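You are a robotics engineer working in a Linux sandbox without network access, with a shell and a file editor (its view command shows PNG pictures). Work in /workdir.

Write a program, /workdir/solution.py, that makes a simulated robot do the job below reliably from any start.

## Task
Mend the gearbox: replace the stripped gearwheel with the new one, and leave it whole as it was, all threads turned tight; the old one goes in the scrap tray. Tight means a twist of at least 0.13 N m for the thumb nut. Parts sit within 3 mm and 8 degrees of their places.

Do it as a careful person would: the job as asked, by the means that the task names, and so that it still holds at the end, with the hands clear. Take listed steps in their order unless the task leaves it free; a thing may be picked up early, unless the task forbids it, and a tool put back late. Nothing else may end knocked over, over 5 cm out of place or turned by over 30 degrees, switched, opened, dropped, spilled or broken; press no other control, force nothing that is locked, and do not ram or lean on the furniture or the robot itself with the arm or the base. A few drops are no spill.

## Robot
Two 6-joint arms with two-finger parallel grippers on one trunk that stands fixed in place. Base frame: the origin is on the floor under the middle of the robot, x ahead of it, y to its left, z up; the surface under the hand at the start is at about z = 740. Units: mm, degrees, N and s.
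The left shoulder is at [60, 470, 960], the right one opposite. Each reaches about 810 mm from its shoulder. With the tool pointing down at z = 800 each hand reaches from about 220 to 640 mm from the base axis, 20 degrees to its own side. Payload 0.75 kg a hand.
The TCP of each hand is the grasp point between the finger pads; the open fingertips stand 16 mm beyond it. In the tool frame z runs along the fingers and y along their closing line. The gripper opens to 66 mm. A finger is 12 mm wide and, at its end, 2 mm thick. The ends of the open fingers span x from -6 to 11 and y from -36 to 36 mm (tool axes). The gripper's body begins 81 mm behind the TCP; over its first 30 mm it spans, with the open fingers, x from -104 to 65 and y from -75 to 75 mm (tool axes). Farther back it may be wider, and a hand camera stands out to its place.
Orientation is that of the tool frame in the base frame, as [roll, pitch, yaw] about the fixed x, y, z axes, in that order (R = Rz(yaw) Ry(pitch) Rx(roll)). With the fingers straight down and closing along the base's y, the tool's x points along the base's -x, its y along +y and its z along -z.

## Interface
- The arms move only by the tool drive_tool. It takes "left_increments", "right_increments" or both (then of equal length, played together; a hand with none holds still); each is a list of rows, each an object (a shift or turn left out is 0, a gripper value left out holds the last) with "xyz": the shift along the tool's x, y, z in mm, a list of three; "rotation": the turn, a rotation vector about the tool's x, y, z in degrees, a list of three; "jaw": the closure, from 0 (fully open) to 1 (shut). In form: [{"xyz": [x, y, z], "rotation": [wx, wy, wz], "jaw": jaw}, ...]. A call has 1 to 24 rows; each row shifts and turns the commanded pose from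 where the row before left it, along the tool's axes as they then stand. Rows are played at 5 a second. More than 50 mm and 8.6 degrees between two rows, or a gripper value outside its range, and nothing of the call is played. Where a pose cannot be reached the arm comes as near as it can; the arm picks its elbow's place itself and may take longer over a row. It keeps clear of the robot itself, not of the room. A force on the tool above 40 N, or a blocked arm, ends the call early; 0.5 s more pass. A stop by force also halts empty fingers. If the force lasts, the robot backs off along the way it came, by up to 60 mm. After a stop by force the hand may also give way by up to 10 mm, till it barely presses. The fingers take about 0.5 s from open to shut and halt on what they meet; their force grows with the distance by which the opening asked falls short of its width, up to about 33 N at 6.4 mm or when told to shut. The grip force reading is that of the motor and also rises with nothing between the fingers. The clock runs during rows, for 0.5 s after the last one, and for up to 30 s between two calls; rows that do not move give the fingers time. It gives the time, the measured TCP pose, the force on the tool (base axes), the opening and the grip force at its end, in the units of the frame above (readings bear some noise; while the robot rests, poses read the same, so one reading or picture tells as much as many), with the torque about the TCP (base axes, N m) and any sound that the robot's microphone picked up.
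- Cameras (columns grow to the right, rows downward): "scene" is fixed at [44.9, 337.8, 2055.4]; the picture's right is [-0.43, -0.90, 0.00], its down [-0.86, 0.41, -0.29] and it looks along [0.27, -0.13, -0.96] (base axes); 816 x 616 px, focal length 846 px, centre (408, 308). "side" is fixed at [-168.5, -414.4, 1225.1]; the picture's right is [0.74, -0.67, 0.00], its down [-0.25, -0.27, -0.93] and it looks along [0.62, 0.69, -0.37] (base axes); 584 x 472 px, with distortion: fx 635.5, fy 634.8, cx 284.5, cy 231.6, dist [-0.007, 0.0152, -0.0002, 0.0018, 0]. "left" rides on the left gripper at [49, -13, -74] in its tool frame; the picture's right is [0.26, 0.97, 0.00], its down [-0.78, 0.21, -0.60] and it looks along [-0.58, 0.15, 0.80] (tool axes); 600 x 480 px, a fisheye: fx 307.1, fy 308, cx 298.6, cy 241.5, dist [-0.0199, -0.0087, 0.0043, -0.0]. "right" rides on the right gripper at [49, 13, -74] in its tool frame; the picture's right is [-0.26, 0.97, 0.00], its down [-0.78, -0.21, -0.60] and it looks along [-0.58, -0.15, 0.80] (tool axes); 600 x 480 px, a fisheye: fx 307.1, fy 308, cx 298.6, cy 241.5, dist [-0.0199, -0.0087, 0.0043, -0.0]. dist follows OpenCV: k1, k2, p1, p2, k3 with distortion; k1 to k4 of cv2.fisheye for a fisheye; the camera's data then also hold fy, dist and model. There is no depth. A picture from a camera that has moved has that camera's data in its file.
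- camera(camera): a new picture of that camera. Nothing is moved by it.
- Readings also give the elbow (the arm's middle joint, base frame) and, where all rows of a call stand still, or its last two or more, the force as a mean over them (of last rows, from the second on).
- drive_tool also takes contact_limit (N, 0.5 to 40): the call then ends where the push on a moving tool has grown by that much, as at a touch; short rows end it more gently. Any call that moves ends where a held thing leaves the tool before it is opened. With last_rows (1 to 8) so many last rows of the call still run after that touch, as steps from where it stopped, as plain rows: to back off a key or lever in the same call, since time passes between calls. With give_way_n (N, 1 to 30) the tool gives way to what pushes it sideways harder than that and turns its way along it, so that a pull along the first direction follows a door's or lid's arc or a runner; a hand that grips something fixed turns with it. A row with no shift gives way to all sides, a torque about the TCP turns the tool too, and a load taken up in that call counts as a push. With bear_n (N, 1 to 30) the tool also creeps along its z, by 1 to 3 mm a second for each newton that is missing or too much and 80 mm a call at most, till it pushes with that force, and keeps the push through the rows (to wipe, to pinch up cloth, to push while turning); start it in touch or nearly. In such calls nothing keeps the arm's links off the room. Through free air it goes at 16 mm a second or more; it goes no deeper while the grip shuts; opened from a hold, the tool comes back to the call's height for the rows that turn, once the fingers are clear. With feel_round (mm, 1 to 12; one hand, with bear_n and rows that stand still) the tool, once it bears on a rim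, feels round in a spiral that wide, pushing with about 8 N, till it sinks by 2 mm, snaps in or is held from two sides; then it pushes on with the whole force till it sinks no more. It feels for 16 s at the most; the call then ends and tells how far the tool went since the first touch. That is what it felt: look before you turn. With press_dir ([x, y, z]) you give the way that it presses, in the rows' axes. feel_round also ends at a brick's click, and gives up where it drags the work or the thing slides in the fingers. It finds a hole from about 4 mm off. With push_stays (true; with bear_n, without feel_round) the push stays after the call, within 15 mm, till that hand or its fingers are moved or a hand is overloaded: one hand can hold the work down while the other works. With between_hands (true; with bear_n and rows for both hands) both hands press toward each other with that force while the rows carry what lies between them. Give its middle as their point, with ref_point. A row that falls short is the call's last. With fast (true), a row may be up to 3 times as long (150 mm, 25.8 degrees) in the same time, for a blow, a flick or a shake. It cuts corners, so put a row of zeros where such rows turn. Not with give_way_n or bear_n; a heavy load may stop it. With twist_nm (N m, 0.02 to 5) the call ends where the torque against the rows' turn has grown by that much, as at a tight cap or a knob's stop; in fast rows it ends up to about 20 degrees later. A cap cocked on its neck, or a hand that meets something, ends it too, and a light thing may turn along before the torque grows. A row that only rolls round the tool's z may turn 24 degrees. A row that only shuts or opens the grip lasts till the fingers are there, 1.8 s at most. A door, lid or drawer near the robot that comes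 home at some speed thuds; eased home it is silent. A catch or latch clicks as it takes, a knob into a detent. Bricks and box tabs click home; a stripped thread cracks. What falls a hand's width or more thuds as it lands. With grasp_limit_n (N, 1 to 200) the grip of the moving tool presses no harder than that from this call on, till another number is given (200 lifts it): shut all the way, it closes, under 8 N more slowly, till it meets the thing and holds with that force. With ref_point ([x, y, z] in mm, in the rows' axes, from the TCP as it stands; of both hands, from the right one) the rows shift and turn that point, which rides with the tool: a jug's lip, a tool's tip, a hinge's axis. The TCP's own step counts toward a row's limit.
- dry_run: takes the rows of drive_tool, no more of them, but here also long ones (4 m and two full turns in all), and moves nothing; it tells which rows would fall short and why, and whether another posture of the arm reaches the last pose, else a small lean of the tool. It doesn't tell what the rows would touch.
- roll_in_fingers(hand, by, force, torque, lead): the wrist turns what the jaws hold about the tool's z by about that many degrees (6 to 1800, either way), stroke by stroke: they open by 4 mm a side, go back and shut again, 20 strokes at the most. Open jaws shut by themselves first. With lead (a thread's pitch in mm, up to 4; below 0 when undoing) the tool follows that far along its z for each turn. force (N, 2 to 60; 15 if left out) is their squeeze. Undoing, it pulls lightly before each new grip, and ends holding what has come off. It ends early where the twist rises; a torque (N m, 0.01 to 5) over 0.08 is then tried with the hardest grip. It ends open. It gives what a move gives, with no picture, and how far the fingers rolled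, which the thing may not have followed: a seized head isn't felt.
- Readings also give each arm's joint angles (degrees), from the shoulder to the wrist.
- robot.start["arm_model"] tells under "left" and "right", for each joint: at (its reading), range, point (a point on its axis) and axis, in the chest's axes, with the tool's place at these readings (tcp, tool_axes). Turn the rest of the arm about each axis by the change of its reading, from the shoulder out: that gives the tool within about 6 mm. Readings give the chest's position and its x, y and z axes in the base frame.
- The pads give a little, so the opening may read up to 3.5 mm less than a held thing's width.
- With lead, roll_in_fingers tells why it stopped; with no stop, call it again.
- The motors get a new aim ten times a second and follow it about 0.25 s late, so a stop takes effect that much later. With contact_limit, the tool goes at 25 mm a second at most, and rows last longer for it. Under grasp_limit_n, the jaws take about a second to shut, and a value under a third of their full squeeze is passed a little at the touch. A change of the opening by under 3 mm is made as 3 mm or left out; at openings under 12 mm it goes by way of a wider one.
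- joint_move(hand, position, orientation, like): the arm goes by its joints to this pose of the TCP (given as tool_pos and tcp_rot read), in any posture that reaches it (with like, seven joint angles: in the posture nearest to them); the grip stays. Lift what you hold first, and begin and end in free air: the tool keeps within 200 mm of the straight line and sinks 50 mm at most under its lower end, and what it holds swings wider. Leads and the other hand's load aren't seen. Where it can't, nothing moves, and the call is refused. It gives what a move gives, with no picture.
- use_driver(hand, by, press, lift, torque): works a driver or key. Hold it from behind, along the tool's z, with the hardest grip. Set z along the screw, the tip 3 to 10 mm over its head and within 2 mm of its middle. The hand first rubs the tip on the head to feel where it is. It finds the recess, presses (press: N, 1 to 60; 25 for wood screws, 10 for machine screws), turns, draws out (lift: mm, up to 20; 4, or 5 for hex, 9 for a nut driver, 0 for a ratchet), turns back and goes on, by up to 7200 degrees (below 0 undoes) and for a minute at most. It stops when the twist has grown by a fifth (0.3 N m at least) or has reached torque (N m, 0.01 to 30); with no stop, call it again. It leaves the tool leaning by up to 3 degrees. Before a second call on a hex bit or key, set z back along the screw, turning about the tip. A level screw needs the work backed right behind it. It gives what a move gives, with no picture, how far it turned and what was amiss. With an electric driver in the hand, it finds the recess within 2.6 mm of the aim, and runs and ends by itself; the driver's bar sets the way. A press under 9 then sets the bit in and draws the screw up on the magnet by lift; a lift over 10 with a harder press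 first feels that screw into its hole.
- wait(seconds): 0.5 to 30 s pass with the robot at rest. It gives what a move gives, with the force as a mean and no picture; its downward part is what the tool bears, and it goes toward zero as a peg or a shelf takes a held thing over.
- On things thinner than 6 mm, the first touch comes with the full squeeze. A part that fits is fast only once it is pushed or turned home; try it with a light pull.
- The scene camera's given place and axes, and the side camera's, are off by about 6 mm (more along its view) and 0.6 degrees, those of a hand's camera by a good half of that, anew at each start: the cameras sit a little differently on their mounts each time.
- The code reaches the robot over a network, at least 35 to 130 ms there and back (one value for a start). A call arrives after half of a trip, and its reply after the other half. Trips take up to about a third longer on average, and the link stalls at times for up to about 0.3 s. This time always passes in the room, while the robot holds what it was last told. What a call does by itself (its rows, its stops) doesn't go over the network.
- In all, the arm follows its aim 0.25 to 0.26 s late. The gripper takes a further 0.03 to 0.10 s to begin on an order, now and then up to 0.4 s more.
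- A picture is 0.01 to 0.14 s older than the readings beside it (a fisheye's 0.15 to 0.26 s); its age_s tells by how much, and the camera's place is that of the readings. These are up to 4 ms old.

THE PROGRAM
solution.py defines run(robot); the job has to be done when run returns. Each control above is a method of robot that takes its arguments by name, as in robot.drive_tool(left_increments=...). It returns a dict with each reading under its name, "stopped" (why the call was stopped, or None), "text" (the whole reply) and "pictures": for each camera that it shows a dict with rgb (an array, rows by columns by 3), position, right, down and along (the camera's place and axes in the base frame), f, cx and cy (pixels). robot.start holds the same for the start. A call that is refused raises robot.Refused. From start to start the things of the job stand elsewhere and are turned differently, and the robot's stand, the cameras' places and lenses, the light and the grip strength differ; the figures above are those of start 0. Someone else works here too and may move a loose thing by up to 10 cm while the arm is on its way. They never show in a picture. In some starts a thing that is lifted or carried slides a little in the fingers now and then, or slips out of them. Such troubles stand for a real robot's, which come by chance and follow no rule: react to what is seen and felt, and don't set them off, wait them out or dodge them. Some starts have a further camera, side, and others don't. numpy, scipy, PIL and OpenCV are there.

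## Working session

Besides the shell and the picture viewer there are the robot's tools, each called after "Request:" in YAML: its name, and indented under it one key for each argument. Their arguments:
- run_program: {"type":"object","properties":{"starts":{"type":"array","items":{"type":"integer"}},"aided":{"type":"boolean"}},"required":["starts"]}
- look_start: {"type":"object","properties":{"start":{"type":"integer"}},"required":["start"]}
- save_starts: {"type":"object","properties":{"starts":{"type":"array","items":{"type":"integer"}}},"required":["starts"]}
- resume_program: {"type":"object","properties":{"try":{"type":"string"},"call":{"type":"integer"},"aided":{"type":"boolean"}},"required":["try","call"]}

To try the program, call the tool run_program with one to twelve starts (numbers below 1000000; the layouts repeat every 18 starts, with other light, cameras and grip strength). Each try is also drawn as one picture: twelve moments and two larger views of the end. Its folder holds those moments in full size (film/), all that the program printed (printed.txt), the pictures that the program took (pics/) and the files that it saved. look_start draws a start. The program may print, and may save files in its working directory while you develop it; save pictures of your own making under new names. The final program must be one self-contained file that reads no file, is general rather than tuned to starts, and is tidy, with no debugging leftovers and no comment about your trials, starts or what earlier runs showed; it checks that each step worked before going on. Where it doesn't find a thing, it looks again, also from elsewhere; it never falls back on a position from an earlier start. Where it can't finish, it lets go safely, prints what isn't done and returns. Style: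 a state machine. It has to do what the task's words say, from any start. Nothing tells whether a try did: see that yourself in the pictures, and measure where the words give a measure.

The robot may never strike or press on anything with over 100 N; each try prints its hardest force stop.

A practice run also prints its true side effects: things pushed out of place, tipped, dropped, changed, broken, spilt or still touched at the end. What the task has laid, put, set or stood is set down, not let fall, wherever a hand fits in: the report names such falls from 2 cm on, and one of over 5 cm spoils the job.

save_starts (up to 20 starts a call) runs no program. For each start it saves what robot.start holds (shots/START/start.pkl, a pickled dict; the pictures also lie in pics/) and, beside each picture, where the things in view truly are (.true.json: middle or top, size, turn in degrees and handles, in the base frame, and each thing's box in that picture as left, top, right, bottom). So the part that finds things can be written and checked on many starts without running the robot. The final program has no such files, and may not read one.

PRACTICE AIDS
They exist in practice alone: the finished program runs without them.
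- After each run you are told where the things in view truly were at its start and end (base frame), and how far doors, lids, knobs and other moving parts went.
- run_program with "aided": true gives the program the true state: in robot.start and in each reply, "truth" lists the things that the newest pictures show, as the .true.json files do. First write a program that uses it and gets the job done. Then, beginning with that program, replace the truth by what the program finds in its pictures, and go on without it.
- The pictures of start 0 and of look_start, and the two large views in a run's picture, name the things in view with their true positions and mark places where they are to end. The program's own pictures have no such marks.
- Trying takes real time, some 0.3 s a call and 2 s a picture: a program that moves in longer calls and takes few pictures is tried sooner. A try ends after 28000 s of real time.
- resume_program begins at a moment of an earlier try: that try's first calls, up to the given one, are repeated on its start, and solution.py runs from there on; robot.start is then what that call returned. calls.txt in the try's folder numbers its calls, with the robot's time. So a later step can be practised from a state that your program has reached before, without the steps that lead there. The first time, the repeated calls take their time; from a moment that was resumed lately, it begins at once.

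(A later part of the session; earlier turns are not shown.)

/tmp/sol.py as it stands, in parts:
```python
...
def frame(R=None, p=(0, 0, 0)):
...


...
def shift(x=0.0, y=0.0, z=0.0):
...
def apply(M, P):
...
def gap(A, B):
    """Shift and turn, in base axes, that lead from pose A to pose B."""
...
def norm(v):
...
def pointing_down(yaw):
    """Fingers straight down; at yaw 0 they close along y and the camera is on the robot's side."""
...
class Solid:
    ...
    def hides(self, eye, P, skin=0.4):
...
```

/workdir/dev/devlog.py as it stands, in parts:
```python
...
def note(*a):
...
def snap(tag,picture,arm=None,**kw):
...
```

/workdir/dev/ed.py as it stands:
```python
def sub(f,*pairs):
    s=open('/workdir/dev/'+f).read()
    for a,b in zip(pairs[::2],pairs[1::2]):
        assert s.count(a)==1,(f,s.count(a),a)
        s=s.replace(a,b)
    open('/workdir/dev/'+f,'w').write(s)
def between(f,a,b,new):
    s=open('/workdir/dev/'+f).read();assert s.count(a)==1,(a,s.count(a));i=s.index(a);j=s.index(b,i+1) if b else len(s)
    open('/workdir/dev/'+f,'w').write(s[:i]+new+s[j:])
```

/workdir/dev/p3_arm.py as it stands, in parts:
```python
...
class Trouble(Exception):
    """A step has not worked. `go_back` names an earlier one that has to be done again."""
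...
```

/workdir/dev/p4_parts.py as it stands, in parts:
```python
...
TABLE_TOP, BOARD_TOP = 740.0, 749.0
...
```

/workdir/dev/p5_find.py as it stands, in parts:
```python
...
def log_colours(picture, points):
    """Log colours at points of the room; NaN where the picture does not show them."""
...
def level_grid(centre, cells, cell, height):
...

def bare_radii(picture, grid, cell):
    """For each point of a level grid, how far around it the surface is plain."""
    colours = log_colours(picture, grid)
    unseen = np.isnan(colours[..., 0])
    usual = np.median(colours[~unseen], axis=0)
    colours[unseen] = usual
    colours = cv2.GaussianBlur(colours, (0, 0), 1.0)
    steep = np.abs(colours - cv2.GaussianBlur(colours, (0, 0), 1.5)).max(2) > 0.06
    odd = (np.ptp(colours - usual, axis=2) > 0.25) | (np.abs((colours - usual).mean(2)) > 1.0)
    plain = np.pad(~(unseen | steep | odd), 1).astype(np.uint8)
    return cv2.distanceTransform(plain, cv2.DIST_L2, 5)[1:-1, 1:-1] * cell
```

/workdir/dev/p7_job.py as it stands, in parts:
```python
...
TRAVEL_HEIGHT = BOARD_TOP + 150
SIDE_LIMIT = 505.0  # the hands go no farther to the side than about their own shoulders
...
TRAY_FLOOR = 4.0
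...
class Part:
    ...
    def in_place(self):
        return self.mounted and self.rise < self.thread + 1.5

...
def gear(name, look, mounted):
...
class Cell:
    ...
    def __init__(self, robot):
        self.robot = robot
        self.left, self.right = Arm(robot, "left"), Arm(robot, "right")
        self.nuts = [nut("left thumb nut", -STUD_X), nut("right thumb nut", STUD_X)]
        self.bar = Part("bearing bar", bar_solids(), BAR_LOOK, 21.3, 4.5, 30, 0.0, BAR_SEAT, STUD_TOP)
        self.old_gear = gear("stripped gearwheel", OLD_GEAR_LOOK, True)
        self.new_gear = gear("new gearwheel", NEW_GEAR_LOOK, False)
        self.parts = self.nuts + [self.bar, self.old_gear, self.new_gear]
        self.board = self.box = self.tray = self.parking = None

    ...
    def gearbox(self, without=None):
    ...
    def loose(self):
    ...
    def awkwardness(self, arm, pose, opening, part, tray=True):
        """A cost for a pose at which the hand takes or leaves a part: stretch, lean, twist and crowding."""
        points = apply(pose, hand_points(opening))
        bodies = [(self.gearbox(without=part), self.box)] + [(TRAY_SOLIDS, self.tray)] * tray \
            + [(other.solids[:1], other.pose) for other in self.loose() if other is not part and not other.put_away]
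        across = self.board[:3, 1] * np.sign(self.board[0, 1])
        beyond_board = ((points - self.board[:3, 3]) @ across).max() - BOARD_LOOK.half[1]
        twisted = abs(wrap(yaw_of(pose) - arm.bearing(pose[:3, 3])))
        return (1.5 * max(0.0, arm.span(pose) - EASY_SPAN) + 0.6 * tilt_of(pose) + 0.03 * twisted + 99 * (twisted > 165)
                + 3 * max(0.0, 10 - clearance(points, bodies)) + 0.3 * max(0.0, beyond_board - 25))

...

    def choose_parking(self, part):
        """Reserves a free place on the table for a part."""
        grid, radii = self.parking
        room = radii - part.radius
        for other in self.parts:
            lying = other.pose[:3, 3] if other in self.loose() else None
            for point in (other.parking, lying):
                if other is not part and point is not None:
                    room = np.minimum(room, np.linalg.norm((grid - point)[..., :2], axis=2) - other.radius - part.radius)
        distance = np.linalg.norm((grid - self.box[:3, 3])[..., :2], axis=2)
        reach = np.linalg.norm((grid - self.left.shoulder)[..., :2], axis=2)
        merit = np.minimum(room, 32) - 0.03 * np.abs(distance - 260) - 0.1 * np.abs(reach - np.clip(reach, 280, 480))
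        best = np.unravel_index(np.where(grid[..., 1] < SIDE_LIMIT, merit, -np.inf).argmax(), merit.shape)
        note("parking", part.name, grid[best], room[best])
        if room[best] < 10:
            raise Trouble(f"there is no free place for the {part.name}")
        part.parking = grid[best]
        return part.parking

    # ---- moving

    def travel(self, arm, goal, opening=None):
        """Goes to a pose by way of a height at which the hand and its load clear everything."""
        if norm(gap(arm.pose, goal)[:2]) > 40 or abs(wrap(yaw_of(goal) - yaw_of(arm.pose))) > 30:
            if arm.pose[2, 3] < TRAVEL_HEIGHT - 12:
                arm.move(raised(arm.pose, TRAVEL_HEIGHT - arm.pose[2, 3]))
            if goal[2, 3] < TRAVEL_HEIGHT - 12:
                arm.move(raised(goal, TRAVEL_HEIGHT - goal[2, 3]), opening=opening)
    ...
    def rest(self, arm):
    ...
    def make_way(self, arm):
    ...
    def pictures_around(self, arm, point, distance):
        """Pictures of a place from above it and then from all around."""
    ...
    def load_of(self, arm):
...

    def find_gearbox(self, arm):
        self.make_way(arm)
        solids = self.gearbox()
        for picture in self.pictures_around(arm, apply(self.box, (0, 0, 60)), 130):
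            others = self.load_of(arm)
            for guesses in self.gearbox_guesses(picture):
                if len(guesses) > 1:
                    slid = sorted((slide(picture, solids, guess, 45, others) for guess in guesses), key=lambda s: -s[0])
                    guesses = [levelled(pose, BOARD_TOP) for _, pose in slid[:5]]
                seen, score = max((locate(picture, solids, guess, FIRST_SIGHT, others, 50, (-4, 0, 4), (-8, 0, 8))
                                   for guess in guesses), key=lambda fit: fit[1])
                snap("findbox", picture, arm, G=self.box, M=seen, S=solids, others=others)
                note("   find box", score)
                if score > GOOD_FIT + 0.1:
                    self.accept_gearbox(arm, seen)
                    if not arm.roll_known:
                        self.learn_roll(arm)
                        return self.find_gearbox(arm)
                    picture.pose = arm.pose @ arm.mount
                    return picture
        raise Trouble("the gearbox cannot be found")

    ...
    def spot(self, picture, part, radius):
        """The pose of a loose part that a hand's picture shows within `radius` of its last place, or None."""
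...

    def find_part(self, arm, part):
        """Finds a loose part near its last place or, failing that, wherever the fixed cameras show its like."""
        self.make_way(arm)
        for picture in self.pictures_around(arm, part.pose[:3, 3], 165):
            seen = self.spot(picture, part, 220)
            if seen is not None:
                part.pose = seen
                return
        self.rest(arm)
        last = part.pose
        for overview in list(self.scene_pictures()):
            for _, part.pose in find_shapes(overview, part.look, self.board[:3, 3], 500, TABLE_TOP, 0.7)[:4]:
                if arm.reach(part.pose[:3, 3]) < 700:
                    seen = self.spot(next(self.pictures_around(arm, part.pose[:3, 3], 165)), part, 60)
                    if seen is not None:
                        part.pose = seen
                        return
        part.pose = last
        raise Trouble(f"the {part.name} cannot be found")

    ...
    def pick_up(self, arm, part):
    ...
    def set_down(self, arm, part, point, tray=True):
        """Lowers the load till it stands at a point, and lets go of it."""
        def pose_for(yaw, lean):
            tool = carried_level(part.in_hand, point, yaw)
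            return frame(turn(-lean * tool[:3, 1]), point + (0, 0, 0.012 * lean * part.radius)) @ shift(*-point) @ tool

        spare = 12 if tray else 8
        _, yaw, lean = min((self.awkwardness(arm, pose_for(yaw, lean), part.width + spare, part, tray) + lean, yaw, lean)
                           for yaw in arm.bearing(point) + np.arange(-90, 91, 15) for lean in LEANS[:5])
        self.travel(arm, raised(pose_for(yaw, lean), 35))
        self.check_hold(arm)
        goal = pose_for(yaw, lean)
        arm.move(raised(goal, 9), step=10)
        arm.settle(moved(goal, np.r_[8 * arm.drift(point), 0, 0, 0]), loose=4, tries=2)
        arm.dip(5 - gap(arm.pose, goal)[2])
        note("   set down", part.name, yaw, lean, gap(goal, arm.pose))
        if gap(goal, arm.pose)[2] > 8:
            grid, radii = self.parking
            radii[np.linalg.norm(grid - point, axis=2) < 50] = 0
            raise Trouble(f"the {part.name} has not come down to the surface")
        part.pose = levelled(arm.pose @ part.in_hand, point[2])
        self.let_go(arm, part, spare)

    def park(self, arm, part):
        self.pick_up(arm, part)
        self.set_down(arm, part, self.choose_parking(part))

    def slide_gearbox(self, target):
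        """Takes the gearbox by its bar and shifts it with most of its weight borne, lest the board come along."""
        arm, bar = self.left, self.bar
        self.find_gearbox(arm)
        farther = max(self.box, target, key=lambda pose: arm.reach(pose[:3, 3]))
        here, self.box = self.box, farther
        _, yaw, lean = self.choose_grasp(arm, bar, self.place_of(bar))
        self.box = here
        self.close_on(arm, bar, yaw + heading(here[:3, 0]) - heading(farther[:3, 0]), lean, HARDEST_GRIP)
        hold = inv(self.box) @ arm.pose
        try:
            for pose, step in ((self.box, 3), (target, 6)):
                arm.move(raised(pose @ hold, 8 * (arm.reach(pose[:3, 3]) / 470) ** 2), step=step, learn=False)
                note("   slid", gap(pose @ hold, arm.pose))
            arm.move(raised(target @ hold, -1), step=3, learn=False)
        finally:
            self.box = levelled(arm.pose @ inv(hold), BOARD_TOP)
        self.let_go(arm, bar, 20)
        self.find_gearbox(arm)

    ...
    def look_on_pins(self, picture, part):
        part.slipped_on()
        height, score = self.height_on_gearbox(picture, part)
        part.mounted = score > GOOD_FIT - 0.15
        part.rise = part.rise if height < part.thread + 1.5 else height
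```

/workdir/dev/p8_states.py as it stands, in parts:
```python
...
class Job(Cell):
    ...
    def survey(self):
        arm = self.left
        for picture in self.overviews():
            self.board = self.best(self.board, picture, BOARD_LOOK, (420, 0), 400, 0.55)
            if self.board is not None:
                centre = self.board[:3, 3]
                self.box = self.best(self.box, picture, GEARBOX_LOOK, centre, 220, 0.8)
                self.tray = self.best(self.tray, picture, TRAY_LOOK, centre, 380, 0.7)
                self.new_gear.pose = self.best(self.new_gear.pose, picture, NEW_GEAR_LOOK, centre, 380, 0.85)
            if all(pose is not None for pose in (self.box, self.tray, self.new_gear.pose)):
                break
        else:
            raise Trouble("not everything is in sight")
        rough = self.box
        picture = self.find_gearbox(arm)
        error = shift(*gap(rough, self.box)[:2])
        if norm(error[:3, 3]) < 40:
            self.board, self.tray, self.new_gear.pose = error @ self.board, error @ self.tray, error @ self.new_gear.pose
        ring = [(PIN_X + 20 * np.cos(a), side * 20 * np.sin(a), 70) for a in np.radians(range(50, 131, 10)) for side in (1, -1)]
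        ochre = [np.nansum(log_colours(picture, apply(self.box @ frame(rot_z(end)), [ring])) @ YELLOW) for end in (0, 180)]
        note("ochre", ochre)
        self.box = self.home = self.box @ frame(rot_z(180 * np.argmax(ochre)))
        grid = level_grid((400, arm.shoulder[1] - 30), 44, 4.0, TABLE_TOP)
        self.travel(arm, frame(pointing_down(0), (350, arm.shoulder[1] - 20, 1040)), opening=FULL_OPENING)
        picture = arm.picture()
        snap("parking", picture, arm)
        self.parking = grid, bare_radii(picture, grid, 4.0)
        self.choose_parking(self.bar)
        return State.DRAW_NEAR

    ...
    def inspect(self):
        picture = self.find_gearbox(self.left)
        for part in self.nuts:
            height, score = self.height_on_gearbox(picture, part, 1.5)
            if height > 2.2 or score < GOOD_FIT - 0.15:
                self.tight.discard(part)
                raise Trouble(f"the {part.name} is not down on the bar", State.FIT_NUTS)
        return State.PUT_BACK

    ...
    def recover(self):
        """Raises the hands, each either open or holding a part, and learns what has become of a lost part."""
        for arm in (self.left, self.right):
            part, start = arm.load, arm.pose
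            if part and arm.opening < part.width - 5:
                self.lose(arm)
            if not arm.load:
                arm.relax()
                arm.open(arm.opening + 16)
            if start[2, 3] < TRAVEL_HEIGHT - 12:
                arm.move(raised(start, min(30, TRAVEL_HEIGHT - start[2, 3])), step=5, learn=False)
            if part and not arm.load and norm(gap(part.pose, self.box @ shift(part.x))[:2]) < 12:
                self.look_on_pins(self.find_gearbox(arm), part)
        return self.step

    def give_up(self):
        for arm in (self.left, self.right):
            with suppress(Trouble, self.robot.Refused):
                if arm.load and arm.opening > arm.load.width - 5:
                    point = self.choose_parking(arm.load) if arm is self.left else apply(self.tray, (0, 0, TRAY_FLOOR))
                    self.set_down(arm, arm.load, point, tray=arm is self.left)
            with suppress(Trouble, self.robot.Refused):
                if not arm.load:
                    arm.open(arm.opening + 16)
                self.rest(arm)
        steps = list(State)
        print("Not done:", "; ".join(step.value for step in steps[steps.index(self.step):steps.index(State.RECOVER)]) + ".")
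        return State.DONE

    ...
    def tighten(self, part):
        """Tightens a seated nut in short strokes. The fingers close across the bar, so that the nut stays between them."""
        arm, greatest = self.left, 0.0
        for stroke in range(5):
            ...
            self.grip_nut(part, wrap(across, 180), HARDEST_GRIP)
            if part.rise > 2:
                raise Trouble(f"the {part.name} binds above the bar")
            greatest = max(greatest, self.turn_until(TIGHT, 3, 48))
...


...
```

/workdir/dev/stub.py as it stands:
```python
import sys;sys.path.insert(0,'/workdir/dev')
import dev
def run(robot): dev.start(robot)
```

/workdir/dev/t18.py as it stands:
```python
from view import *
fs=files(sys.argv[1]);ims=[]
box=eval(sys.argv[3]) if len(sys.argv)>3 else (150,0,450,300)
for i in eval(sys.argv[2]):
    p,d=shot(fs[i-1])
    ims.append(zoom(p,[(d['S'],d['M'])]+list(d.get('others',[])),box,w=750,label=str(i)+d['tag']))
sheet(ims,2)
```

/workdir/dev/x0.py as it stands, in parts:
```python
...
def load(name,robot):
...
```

```bash
cd /workdir; grep -n -B9 -A6 "TROUBLE" runs/031_start25/log.txt | cut -c1-260 | head -70
```

```text
311-      holes [-62.07   0.6   97.61]
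312-   held 0.78 chg [ 0.56 -0.31 -0.83  1.15 -0.04 -0.19] at [ 2.36  0.01 17.63] 25.30
313-      holes [-61.91   1.07  95.49]
314-   seated 2.49
315-      holes [-61.91   1.07  95.49]
316-   weak 0.60
317-   score 0.60
318-      fix [-0.44  0.12 -0.62] box [ 2.2  -0.14 -0.69] tool [-63.29   1.42 147.67]
319-   height left thumb nut 7.85 0.72
320:TROUBLE the left thumb nut does not sit in its place
321-== RECOVER call 475 clock 787.20
322-  TRUE [('gearbox bed', [346.0, 97.0, 799.0], -57.0, 0), ('gearwheel', [355.0, 83.0, 817.0], 28.0, 0), ('bearing bar', [345.0, 97.0, 831.0], -57.0, 0), ('thumb nut', [312.0, 149.0, 849.0], -123.0, 0), ('thumb nut', [380.0, 46.0, 843.0], -144.0, 0), ('strip
323-== FIT_NUTS call 480 clock 792.20
324-   find box 0.77
325-      fix [-1.73  0.7  -0.37] box [ 0.17  4.38 -0.07] tool [  2.81   0.13 188.14]
326-   grasp cost 0.00
--
348-      holes [-62.03   0.84  95.55]
349-   held 0.78 chg [ 1.08 -0.15 -1.92  0.72  0.72  0.02] at [ 3.12 -0.05 19.15] 25.30
350-      holes [-62.25   1.04  95.82]
351-   seated 2.82
352-      holes [-62.25   1.04  95.82]
353-   weak 0.67
354-   score 0.67
355-      fix [-0.64  0.18 -1.04] box [ 3.79  1.48 -0.6 ] tool [-58.06  -0.28 148.15]
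356-   height left thumb nut 7.82 0.70
357:TROUBLE the left thumb nut does not sit in its place
358-== RECOVER call 503 clock 821.90
359-  TRUE [('gearbox bed', [346.0, 98.0, 799.0], -56.0, 0), ('gearwheel', [355.0, 84.0, 817.0], 28.0, 0), ('bearing bar', [345.0, 98.0, 831.0], -57.0, 0), ('thumb nut', [311.0, 150.0, 849.0], -124.0, 0), ('thumb nut', [380.0, 46.0, 843.0], -144.0, 0), ('strip
360-== FIT_NUTS call 508 clock 826.70
361-   find box 0.77
362-      fix [-0.64  0.99 -0.02] box [-0.33  4.56 -0.05] tool [  0.13  -0.78 188.54]
363-   grasp cost 0.00
--
385-      holes [-62.65   0.37  96.6 ]
386-   held 0.80 chg [ 0.45 -0.03 -0.33  0.17  0.73  0.  ] at [ 1.42  0.13 18.67] 25.30
387-      holes [-62.1    0.49  95.45]
388-   seated 2.45
389-      holes [-62.1    0.49  95.45]
390-   weak 0.66
391-   score 0.66
392-      fix [-0.22 -0.02 -0.57] box [ 2.04 -0.22 -0.44] tool [-60.89  -0.2  149.25]
393-   height left thumb nut 7.78 0.72
394:TROUBLE the left thumb nut does not sit in its place
395-== RECOVER call 534 clock 860.90
396-  TRUE [('gearbox bed', [345.0, 99.0, 799.0], -56.0, 0), ('gearwheel', [354.0, 85.0, 817.0], 28.0, 0), ('bearing bar', [345.0, 99.0, 831.0], -56.0, 0), ('thumb nut', [311.0, 150.0, 849.0], -124.0, 0), ('thumb nut', [379.0, 47.0, 843.0], -143.0, 0), ('strip
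397-== FIT_NUTS call 539 clock 865.60
398-   find box 0.79
399-      fix [-0.93  0.88 -0.14] box [-0.01  4.4  -0.08] tool [  1.15  -0.1  188.39]
400-   grasp cost 0.00
--
422-      holes [-62.86   0.56  96.76]
423-   held 0.85 chg [ 0.32 -0.13 -0.19  0.59  0.66 -0.02] at [ 1.41  0.09 18.73] 25.30
424-      holes [-61.93   0.82  95.43]
425-   seated 2.43
426-      holes [-61.93   0.82  95.43]
427-   weak 0.65
428-   score 0.65
429-      fix [-0.53  0.19 -0.73] box [ 2.64  0.12 -0.83] tool [-60.86  -0.41 148.63]
430-   height left thumb nut 7.68 0.74
431:TROUBLE the left thumb nut does not sit in its place
432-== RECOVER call 564 clock 898.80
433-  TRUE [('gearbox bed', [345.0, 99.0, 799.0], -56.0, 0), ('gearwheel', [354.0, 85.0, 817.0], 28.0, 0), ('bearing bar', [344.0, 100.0, 831.0], -56.0, 0), ('thumb nut', [310.0, 151.0, 849.0], -124.0, 0), ('thumb nut', [379.0, 48.0, 843.0], -143.0, 0), ('stri
434-== FIT_NUTS call 569 clock 903.80
435-   find box 0.79
436-      fix [-1.    0.66 -0.26] box [0.44 4.35 0.12] tool [  1.58  -1.25 188.09]
437-   grasp cost 0.00
--
459-      holes [-62.83   0.11  96.81]
460-   held 0.82 chg [ 1.17 -0.01 -2.13  0.27  0.63 -0.  ] at [ 2.2   0.2  16.73] 25.30
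```

```bash
cd /workdir; grep -n -B7 -A10 "TROUBLE the new" runs/031_start1/log.txt | cut -c1-200 | head -50;  grep -n "slanted" runs/031*/log.txt | cut -c1-100
```

```text
177-   slanted 0.53 0.54 11.16
178-   spot new gearwheel 0.53 [-58.01 -30.58  -2.59   0.32   0.13 -84.92]
179-   slanted 0.68 0.71 6.19
180-   spot new gearwheel 0.68 [-55.91 -31.2    0.08   0.03   0.58 -84.91]
181-   grasp cost 15.30
182-   closer 0.55 [-1.95 -1.49 -1.12  0.12 -0.81 -0.  ]
183-   closer 0.45 [ 0.21 -0.79  0.    0.03  0.02  0.  ]
184:TROUBLE the new gearwheel is not where it was
185-== RECOVER call 284 clock 511.20
186-  TRUE [('gearbox bed', [331.0, 63.0, 799.0], -63.0, 0), ('gearwheel', [440.0, 364.0, 748.0], -84.0, 0), ('bearing bar', [374.0, 360.0, 754.0], 12.0, 7), ('thumb nut', [445.0, 453.0, 747.0], -104.
187-== FIT_GEAR call 290 clock 518.00
188-   slanted 0.56 0.58 5.99
189-   spot new gearwheel 0.56 [ 0.41  0.97 -2.66 -0.2   0.43 -0.  ]
190-   grasp cost 14.79
191-   closer 0.54 [-0.4  -1.74  1.66  0.07  0.08  0.  ]
192-   closer 0.43 [ 0.71 -1.15 -0.15 -1.12 -0.2   0.  ]
193:TROUBLE the new gearwheel is not where it was
194-== RECOVER call 300 clock 538.10
195-  TRUE [('gearbox bed', [331.0, 63.0, 799.0], -63.0, 0), ('gearwheel', [440.0, 364.0, 748.0], -84.0, 0), ('bearing bar', [374.0, 360.0, 754.0], 12.0, 7), ('thumb nut', [445.0, 453.0, 747.0], -104.
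196-== FIT_GEAR call 306 clock 544.50
197-   slanted 0.60 0.62 5.17
198-   spot new gearwheel 0.60 [ 0.5   1.96  0.23  0.04  0.32 -0.  ]
199-   grasp cost 14.85
200-   closer 0.56 [-0.6  -1.54  0.18  0.43  0.02 -0.  ]
201-   closer 0.46 [ 0.13 -0.67  0.19 -0.2  -0.62 -0.  ]
202-   grasp new gearwheel -162.84 0 [ 0.11 -0.15  1.63  0.08  0.03 -0.35]
203-   held 0.45 chg [-0.69 -0.01  1.6  -0.47  0.66  0.01] at [ 0.46  0.24 20.35] 49.00
runs/031_start1/log.txt:23:   slanted 0.50 0.80 13.73
runs/031_start1/log.txt:177:   slanted 0.53 0.54 11.16
runs/031_start1/log.txt:179:   slanted 0.68 0.71 6.19
runs/031_start1/log.txt:188:   slanted 0.56 0.58 5.99
runs/031_start1/log.txt:197:   slanted 0.60 0.62 5.17
runs/031_start25/log.txt:130:   slanted 0.75 0.75 5.17
runs/031_start25/log.txt:134:   slanted 0.74 0.73 2.14
runs/031_start30/log.txt:149:   slanted 0.74 0.74 4.33
runs/031_start30/log.txt:153:   slanted 0.73 0.74 3.22
```

```bash
cd /workdir/dev; python view.py 031_start25 | tr ' ' '\n' | sed -n 110,150p | tr '\n' ' '; echo; python view.py 031_start1 | tr ' ' '\n' | grep -n "spot\|closer" | tr '\n' ' '; grep -h "TRUE" ../runs/031_start1/log.txt | head -2; sed -n 120,150p ../runs/031_start1/log.txt | cut -c1-200
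```

```text
110_fix 111_held 112_fix 113_held 114_fix 115_held 116_held 117_held 118_fix 119_findbox 120_fix 121_fix 122_held 123_fix 124_held 125_fix 126_held 127_held 128_held 129_fix 130_findbox 131_fix 132_fix 133_held 134_fix 135_held 136_fix 137_held 138_held 139_held 140_fix 141_findbox 142_fix 143_fix 144_held 145_fix 146_held 147_fix 148_held 149_held 150_held 
7:007_spot 8:008_closer 9:009_closer 59:059_spot 60:060_spot 61:061_spot 62:062_closer 63:063_closer 64:064_spot 65:065_closer 66:066_closer 67:067_spot 68:068_closer 69:069_closer 78:078_spot 79:079_closer 80:080_closer 89:089_spot 90:090_closer 91:091_closer 111:111_spot 112:112_closer 113:113_closer   TRUE [('gearbox bed', [331.0, 63.0, 799.0], -63.0, 0), ('gearwheel', [436.0, 366.0, 748.0], -84.0, 0), ('bearing bar', [331.0, 62.0, 831.0], -62.0, 0), ('thumb nut', [445.0, 453.0, 747.0], -104.0, 0), ('thumb nut', [345.0, 480.0, 747.0], -24.0, 0), ('stripped gearwheel', [339.0, 48.0, 817.0], -62.0, 0), ('scrap tray', [419.0, -137.0, 760.0], -113.0, 0)]
  TRUE [('gearbox bed', [331.0, 63.0, 799.0], -63.0, 0), ('gearwheel', [440.0, 364.0, 748.0], -84.0, 0), ('bearing bar', [374.0, 360.0, 754.0], 12.0, 7), ('thumb nut', [445.0, 453.0, 747.0], -104.0, 0), ('thumb nut', [345.0, 480.0, 747.0], -24.0, 0), ('stripped gearwheel', [415.0, -140.0, 761.0], -126.0, 0), ('scrap tray', [417.0, -134.0, 760.0], -114.0, 0)]
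   find box 0.81
      fix [-0.75  0.69 -0.14] box [2.35 3.24 0.24] tool [ -0.08  -3.88 192.51]
   grasp cost 6.82
   score 0.80
      fix [ 0.47 -0.32 -0.08] box [-0.72 -2.47  0.04] tool [  1.77   1.54 150.07]
   score 0.74
      fix [-0.21  0.26  0.27] box [-1.85  0.77 -0.05] tool [  1.76   0.09 113.7 ]
   grasp bearing bar -61.42 0 [-0.15 -0.41  1.23 -0.03 -0.02  0.07]
  !! 206 378.30 stopped in row 13 (left hand): the held thing left the tool; the commanded pose is now the measured one []
TROUBLE the left arm was stopped: stopped in row 13 (left hand): the held thing left the tool; the commanded pose is now the measured one
== RECOVER call 207 clock 379.10
  TRUE [('gearbox bed', [331.0, 63.0, 799.0], -63.0, 0), ('gearwheel', [436.0, 366.0, 748.0], -84.0, 0), ('bearing bar', [331.0, 62.0, 831.0], -62.0, 0), ('thumb nut', [445.0, 453.0, 747.0], -104.0, 0
   LOST bearing bar [339.18  77.62 861.51]
   find box 0.61
   find box 0.61
   find box 0.66
      fix [0.9  0.36 0.22] box [-1.76  4.46  0.22] tool [-83.91  47.07 191.11]
   height bearing bar 1.33 0.66
== REMOVE_BAR call 217 clock 397.70
   find box 0.81
      fix [-1.   -0.86 -0.43] box [ 4.74 -5.56  0.05] tool [ -3.52  -3.12 189.89]
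   grasp cost 6.80
   score 0.78
      fix [0.2  0.29 0.17] box [-2.    0.79 -0.16] tool [  3.18   0.78 149.11]
   score 0.80
      fix [-0.05  0.11  0.11] box [-1.25 -0.21 -0.05] tool [  2.45  -0.64 112.17]
   grasp bearing bar -61.15 0 [-0.15 -0.51  0.35  0.46  0.2   0.1 ]
   LIFTED bearing bar 34.26 0.88 0.09
   held 0.84 chg [-0.58 -0.02 -0.73 -0.08  0.64 -0.26] at [ 0.8  -0.13 16.89] 21.30
parking bearing bar [364. 376. 740.] 32.33
   held 0.85 chg [ 0.04  0.31  0.22 -1.63 -0.41  0.14] at [ 0.84  0.17 17.11] 21.30
```

```bash
cd /workdir/dev; python view.py 031_start1 "[59,61,63]"; cp /tmp/a.png /tmp/b.png; python t18.py 031_start25 "[118,119]" "(120,0,480,300)"; sed -n 150,158p ../runs/031_start1/log.txt | cut -c1-200
```

```text
   held 0.85 chg [ 0.04  0.31  0.22 -1.63 -0.41  0.14] at [ 0.84  0.17 17.11] 21.30
   set down bearing bar 12.83 0 [ 5.75 -1.47  5.74  0.15 -0.69 -0.42]
== SCRAP_GEAR call 238 clock 432.30
   find box 0.81
      fix [-0.25 -1.72 -2.89] box [  1.47 -23.58  -1.84] tool [ -1.43  -4.53 188.05]
   score 0.87
      fix [-0.24  0.08 -0.09] box [ 0.11  0.53 -0.03] tool [ 61.02  14.68 183.61]
   score 0.78
      fix [ 1.09 -0.32  0.77] box [-3.95 -1.76 -0.09] tool [-36.4  -54.32 191.24]
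```

View /tmp/b.png

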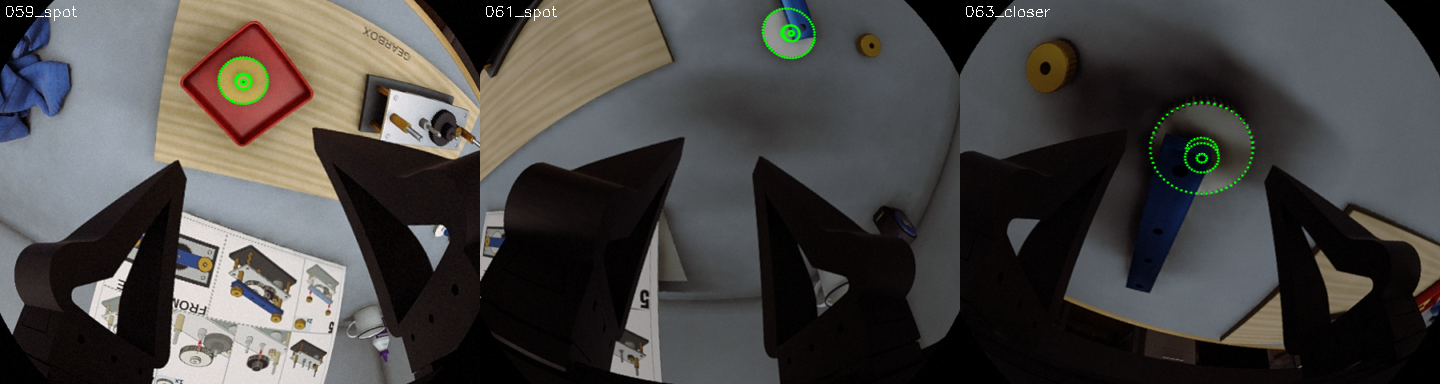

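View /tmp/a.png

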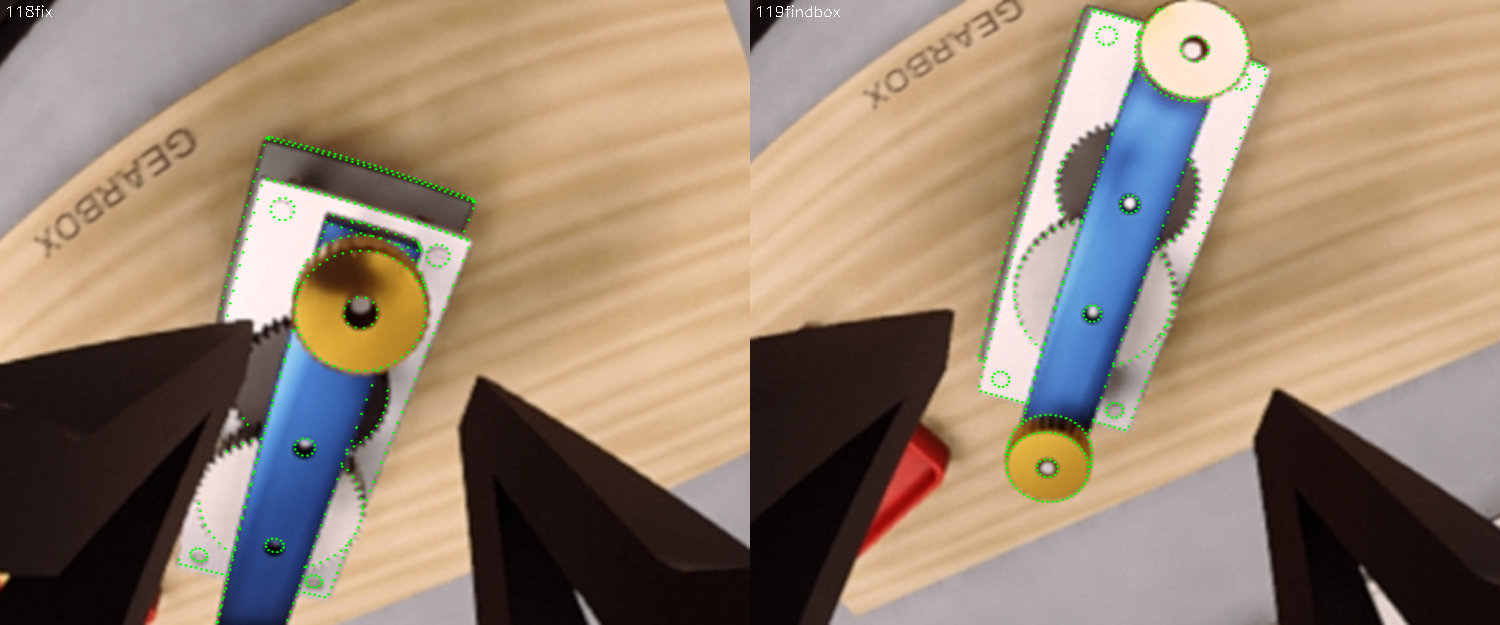

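```bash
cd /workdir/dev; python - <<'EOF'
from ed import *
between('p5_find.py','def bare_radii',None,'''class FreeSpace:
    """A map of where the table is bare, kept up from pictures."""
    CELL = 4.0

    def __init__(self, centre):
        self.grid = level_grid(centre, 44, self.CELL, TABLE_TOP)
        self.bare = np.zeros(self.grid.shape[:2], bool)
        self.barred = np.zeros_like(self.bare)

    def update(self, picture, hiding=()):
        """Takes over what the picture shows; `hiding` lists the (solids, pose) of things in front of the table."""
        colours = log_colours(picture, self.grid)
        unseen = np.isnan(colours[..., 0])
        for solids, pose in hiding:
            eye, points = apply(inv(pose), picture.pose[:3, 3]), apply(inv(pose), self.grid.reshape(-1, 3))
            for solid in solids:
                unseen |= solid.hides(eye, points, -6.0).reshape(unseen.shape)
        usual = np.median(colours[~unseen], axis=0)
        colours[unseen] = usual
        colours = cv2.GaussianBlur(colours, (0, 0), 1.0)
        steep = np.abs(colours - cv2.GaussianBlur(colours, (0, 0), 1.5)).max(2) > 0.06
        odd = (np.ptp(colours - usual, axis=2) > 0.25) | (np.abs((colours - usual).mean(2)) > 1.0)
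        shown = cv2.dilate(unseen.astype(np.uint8), np.ones((5, 5))) == 0
        self.bare[shown] = ~(steep | odd)[shown]

    def bar(self, point):
        self.barred |= np.linalg.norm((self.grid - point)[..., :2], axis=2) < 30

    def radii(self):
        """For each point of the grid, how far around it the table is bare."""
        free = np.pad(self.bare & ~self.barred, 1).astype(np.uint8)
        return cv2.distanceTransform(free, cv2.DIST_L2, 5)[1:-1, 1:-1] * self.CELL
''')
between('p7_job.py','    def choose_parking','    # ---- moving','''    def choose_parking(self, part):
        """A free place on the table for a part. The small parts leave room for the bar."""
        grid, room = self.table.grid, self.table.radii() - part.radius
        for other in self.parts:
            point = other.pose[:3, 3] if other in self.loose() else other.parking if other is self.bar else None
            if other is not part and point is not None:
                room = np.minimum(room, np.linalg.norm((grid - point)[..., :2], axis=2) - other.radius - part.radius)
        distance = np.linalg.norm((grid - self.box[:3, 3])[..., :2], axis=2)
        reach = np.linalg.norm((grid - self.left.shoulder)[..., :2], axis=2)
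        merit = np.minimum(room, 32) - 0.03 * np.abs(distance - 260) - 0.1 * np.abs(reach - np.clip(reach, 280, 480))
        best = np.unravel_index(np.where(grid[..., 1] < SIDE_LIMIT, merit, -np.inf).argmax(), merit.shape)
        note("parking", part.name, grid[best], room[best])
        part.parking = grid[best]
        return room[best]

    def survey_table(self, arm):
        self.travel(arm, frame(pointing_down(0), (350, arm.shoulder[1] - 20, 1040)))
        picture = arm.picture()
        self.table.update(picture, self.load_of(arm))
        snap("parking", picture, arm, bare=self.table.bare.copy(), grid=self.table.grid)

''')
between('p7_job.py','    def park(self','    def slide_gearbox','''    def park(self, arm, part):
        """Puts a part on the table, after a look from beside the place to see that it is still free."""
        self.pick_up(arm, part)
        self.choose_parking(part)
        for _ in range(3):
            planned = part.parking
            self.travel(arm, frame(pointing_down(0), (planned[0], planned[1] - 60 - part.radius, TRAVEL_HEIGHT)))
            picture = arm.picture()
            self.table.update(picture, self.load_of(arm))
            snap("parking", picture, arm, bare=self.table.bare.copy(), grid=self.table.grid)
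            if self.choose_parking(part) < 8:
                self.survey_table(arm)
                self.choose_parking(part)
            elif norm(part.parking - planned) < 40:
                break
        if self.choose_parking(part) < 2:
            raise Trouble(f"there is no free place for the {part.name}")
        self.set_down(arm, part, part.parking)

''')
sub('p7_job.py',
'''        if gap(goal, arm.pose)[2] > 8:
            grid, radii = self.parking
            radii[np.linalg.norm(grid - point, axis=2) < 50] = 0
''','''        if gap(goal, arm.pose)[2] > 8:
            self.table.bar(point)
''',
'self.board = self.box = self.tray = self.parking = None','self.table = FreeSpace((400, self.left.shoulder[1] - 30))\n        self.board = self.box = self.tray = None',
'self.rise < self.thread + 1.5','self.rise < self.thread + 3',
'height < part.thread + 1.5','height < part.thread + 3',
'''    def find_gearbox(self, arm):
        self.make_way(arm)
        solids = self.gearbox()
        for picture in self.pictures_around(arm, apply(self.box, (0, 0, 60)), 130):
            others = self.load_of(arm)
''','''    def find_gearbox(self, arm, doubtful=None):
        """Finds the gearbox from above, and returns the picture. A `doubtful` part may or may not be on its pins."""
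        self.make_way(arm)
        solids = self.gearbox()
        for picture in self.pictures_around(arm, apply(self.box, (0, 0, 60)), 130):
            others = self.load_of(arm)
            if doubtful:
                others.append((doubtful.solids, self.box @ shift(doubtful.x, 0, doubtful.seat + doubtful.thread)))
''','return self.find_gearbox(arm)\n                    picture','return self.find_gearbox(arm, doubtful)\n                    picture',
'''            if seen is not None:
                part.pose = seen
                return
        self.rest(arm)
''','''            if seen is not None:
                part.pose = seen
                return self.notice_neighbours(picture, part)
        self.rest(arm)
''',
'    def find_part(self','''    def notice_neighbours(self, picture, part):
        for other in self.loose():
            if other is not part and other is not self.old_gear and norm(gap(part.pose, other.pose)[:2]) < 250:
                seen = self.spot(picture, other, 120)
                other.pose = other.pose if seen is None else seen

    def find_part(self''',
' for other in self.loose() if other is not part and not other.put_away]',' for other in self.loose() if other is not part]')
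sub('p8_states.py',
'''        grid = level_grid((400, arm.shoulder[1] - 30), 44, 4.0, TABLE_TOP)
        self.travel(arm, frame(pointing_down(0), (350, arm.shoulder[1] - 20, 1040)), opening=FULL_OPENING)
        picture = arm.picture()
        snap("parking", picture, arm)
        self.parking = grid, bare_radii(picture, grid, 4.0)
        self.choose_parking(self.bar)
''','''        self.survey_table(arm)
        if self.choose_parking(self.bar) < 2:
            raise Trouble("there is no room on the table")
''','self.find_gearbox(arm), part)','self.find_gearbox(arm, part), part)',
'height > 2.2 or','height > 3 or','if part.rise > 2:','if part.rise > 3:',
'''                    point = self.choose_parking(arm.load) if arm is self.left else apply(self.tray, (0, 0, TRAY_FLOOR))
''','''                    self.choose_parking(arm.load)
                    point = arm.load.parking if arm is self.left else apply(self.tray, (0, 0, TRAY_FLOOR))
''')
EOF
grep -n "put_away" p*.py; grep -h "set down" ../runs/031*/log.txt | awk '{print}' | cut -c1-110 | grep -v "nut" | head -30;  grep -h "set down" ../runs/031*/log.txt | grep nut | head -8
```

```text
p7_job.py:40:    put_away: bool = False
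p7_job.py:375:        arm.load, part.in_hand, part.mounted, part.put_away = part, inv(start) @ part.pose, False, False
p8_states.py:107:            if not part.put_away:
p8_states.py:109:                part.put_away = True
p8_states.py:132:        gear.put_away = True
   set down new gearwheel -82.12 0 [ 1.16 -0.23 -1.3   0.03  0.56 -1.59]
   set down bearing bar 12.83 0 [ 5.75 -1.47  5.74  0.15 -0.69 -0.42]
   set down stripped gearwheel 41.19 0 [-1.54 -1.37  0.45 -0.31  0.7   0.24]
   set down bearing bar -15.80 0 [ 0.9  -0.43  1.21  0.29  0.71  0.11]
   set down stripped gearwheel 42.49 0 [-0.54 -0.05  1.21  0.25  0.29 -0.23]
   set down bearing bar -17.64 0 [ 0.29 -0.24  1.08  0.23  1.05  0.11]
   set down stripped gearwheel 12.04 0 [ 0.46 -0.1   1.37 -0.56  0.42 -0.33]
   set down bearing bar -9.47 0 [ 2.73  0.05  0.91  0.    1.14 -0.08]
   set down stripped gearwheel -63.21 6 [ 0.89 -1.    0.09 -0.06 -0.42 -0.09]
   set down bearing bar -6.03 0 [-1.38 -0.02 -0.5   0.11  1.56 -0.06]
   set down stripped gearwheel 44.88 0 [-0.08 -1.66  0.95 -0.43  0.64 -0.14]
   set down bearing bar -9.47 0 [-0.19  0.36 -1.51  0.35  0.17 -0.1 ]
   set down stripped gearwheel 43.46 0 [0.84 0.71 0.95 0.13 0.27 0.35]
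   set down bearing bar -13.13 0 [ 0.4  -0.5  -1.43  0.13  1.35 -0.06]
   set down stripped gearwheel 45.03 0 [-0.21 -0.86  0.35 -0.8   0.63 -0.22]
   set down new gearwheel -6.37 0 [-1.05  0.25  1.86  0.23  0.95  0.16]
   set down bearing bar -15.05 0 [-2.49  0.86  0.78  0.43  1.51 -0.19]
   set down stripped gearwheel 42.46 0 [ 1.33  1.25  0.73  0.14 -0.03  0.51]
   set down left thumb nut -75.30 0 [-1.55  0.16 -3.04 -0.01  0.59  0.26]
   set down right thumb nut 4.49 0 [-0.01  0.5  -2.83  0.12  1.39 -0.08]
   set down left thumb nut -83.24 0 [ 1.4  -0.23  0.06  0.15  0.98 -0.12]
   set down right thumb nut -90.86 0 [-1.98 -1.18  0.91  0.04  1.03  0.07]
   set down left thumb nut -84.81 0 [ 0.23 -0.22 -1.19  0.34  0.01  0.21]
   set down right thumb nut 86.85 0 [-2.02  0.26 -0.9  -0.07  1.09  0.13]
   set down left thumb nut -100.43 0 [-2.6   0.75 -1.26  0.14  1.18 -0.1 ]
   set down right thumb nut 84.91 0 [ 0.66 -0.56 -0.2  -0.24 -0.06  0.22]
```

```bash
cd /workdir/dev; python - <<'EOF'
from ed import *
sub('p7_job.py','if gap(goal, arm.pose)[2] > 8:','if gap(goal, arm.pose)[2] > 5:')
sub('p8_states.py','        gear.put_away = True\n','')
EOF
python build.py /tmp/sol.py
```

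```text
long 1165 128
long 1166 129
long 1477 128
/tmp/sol.py 1753 lines
```

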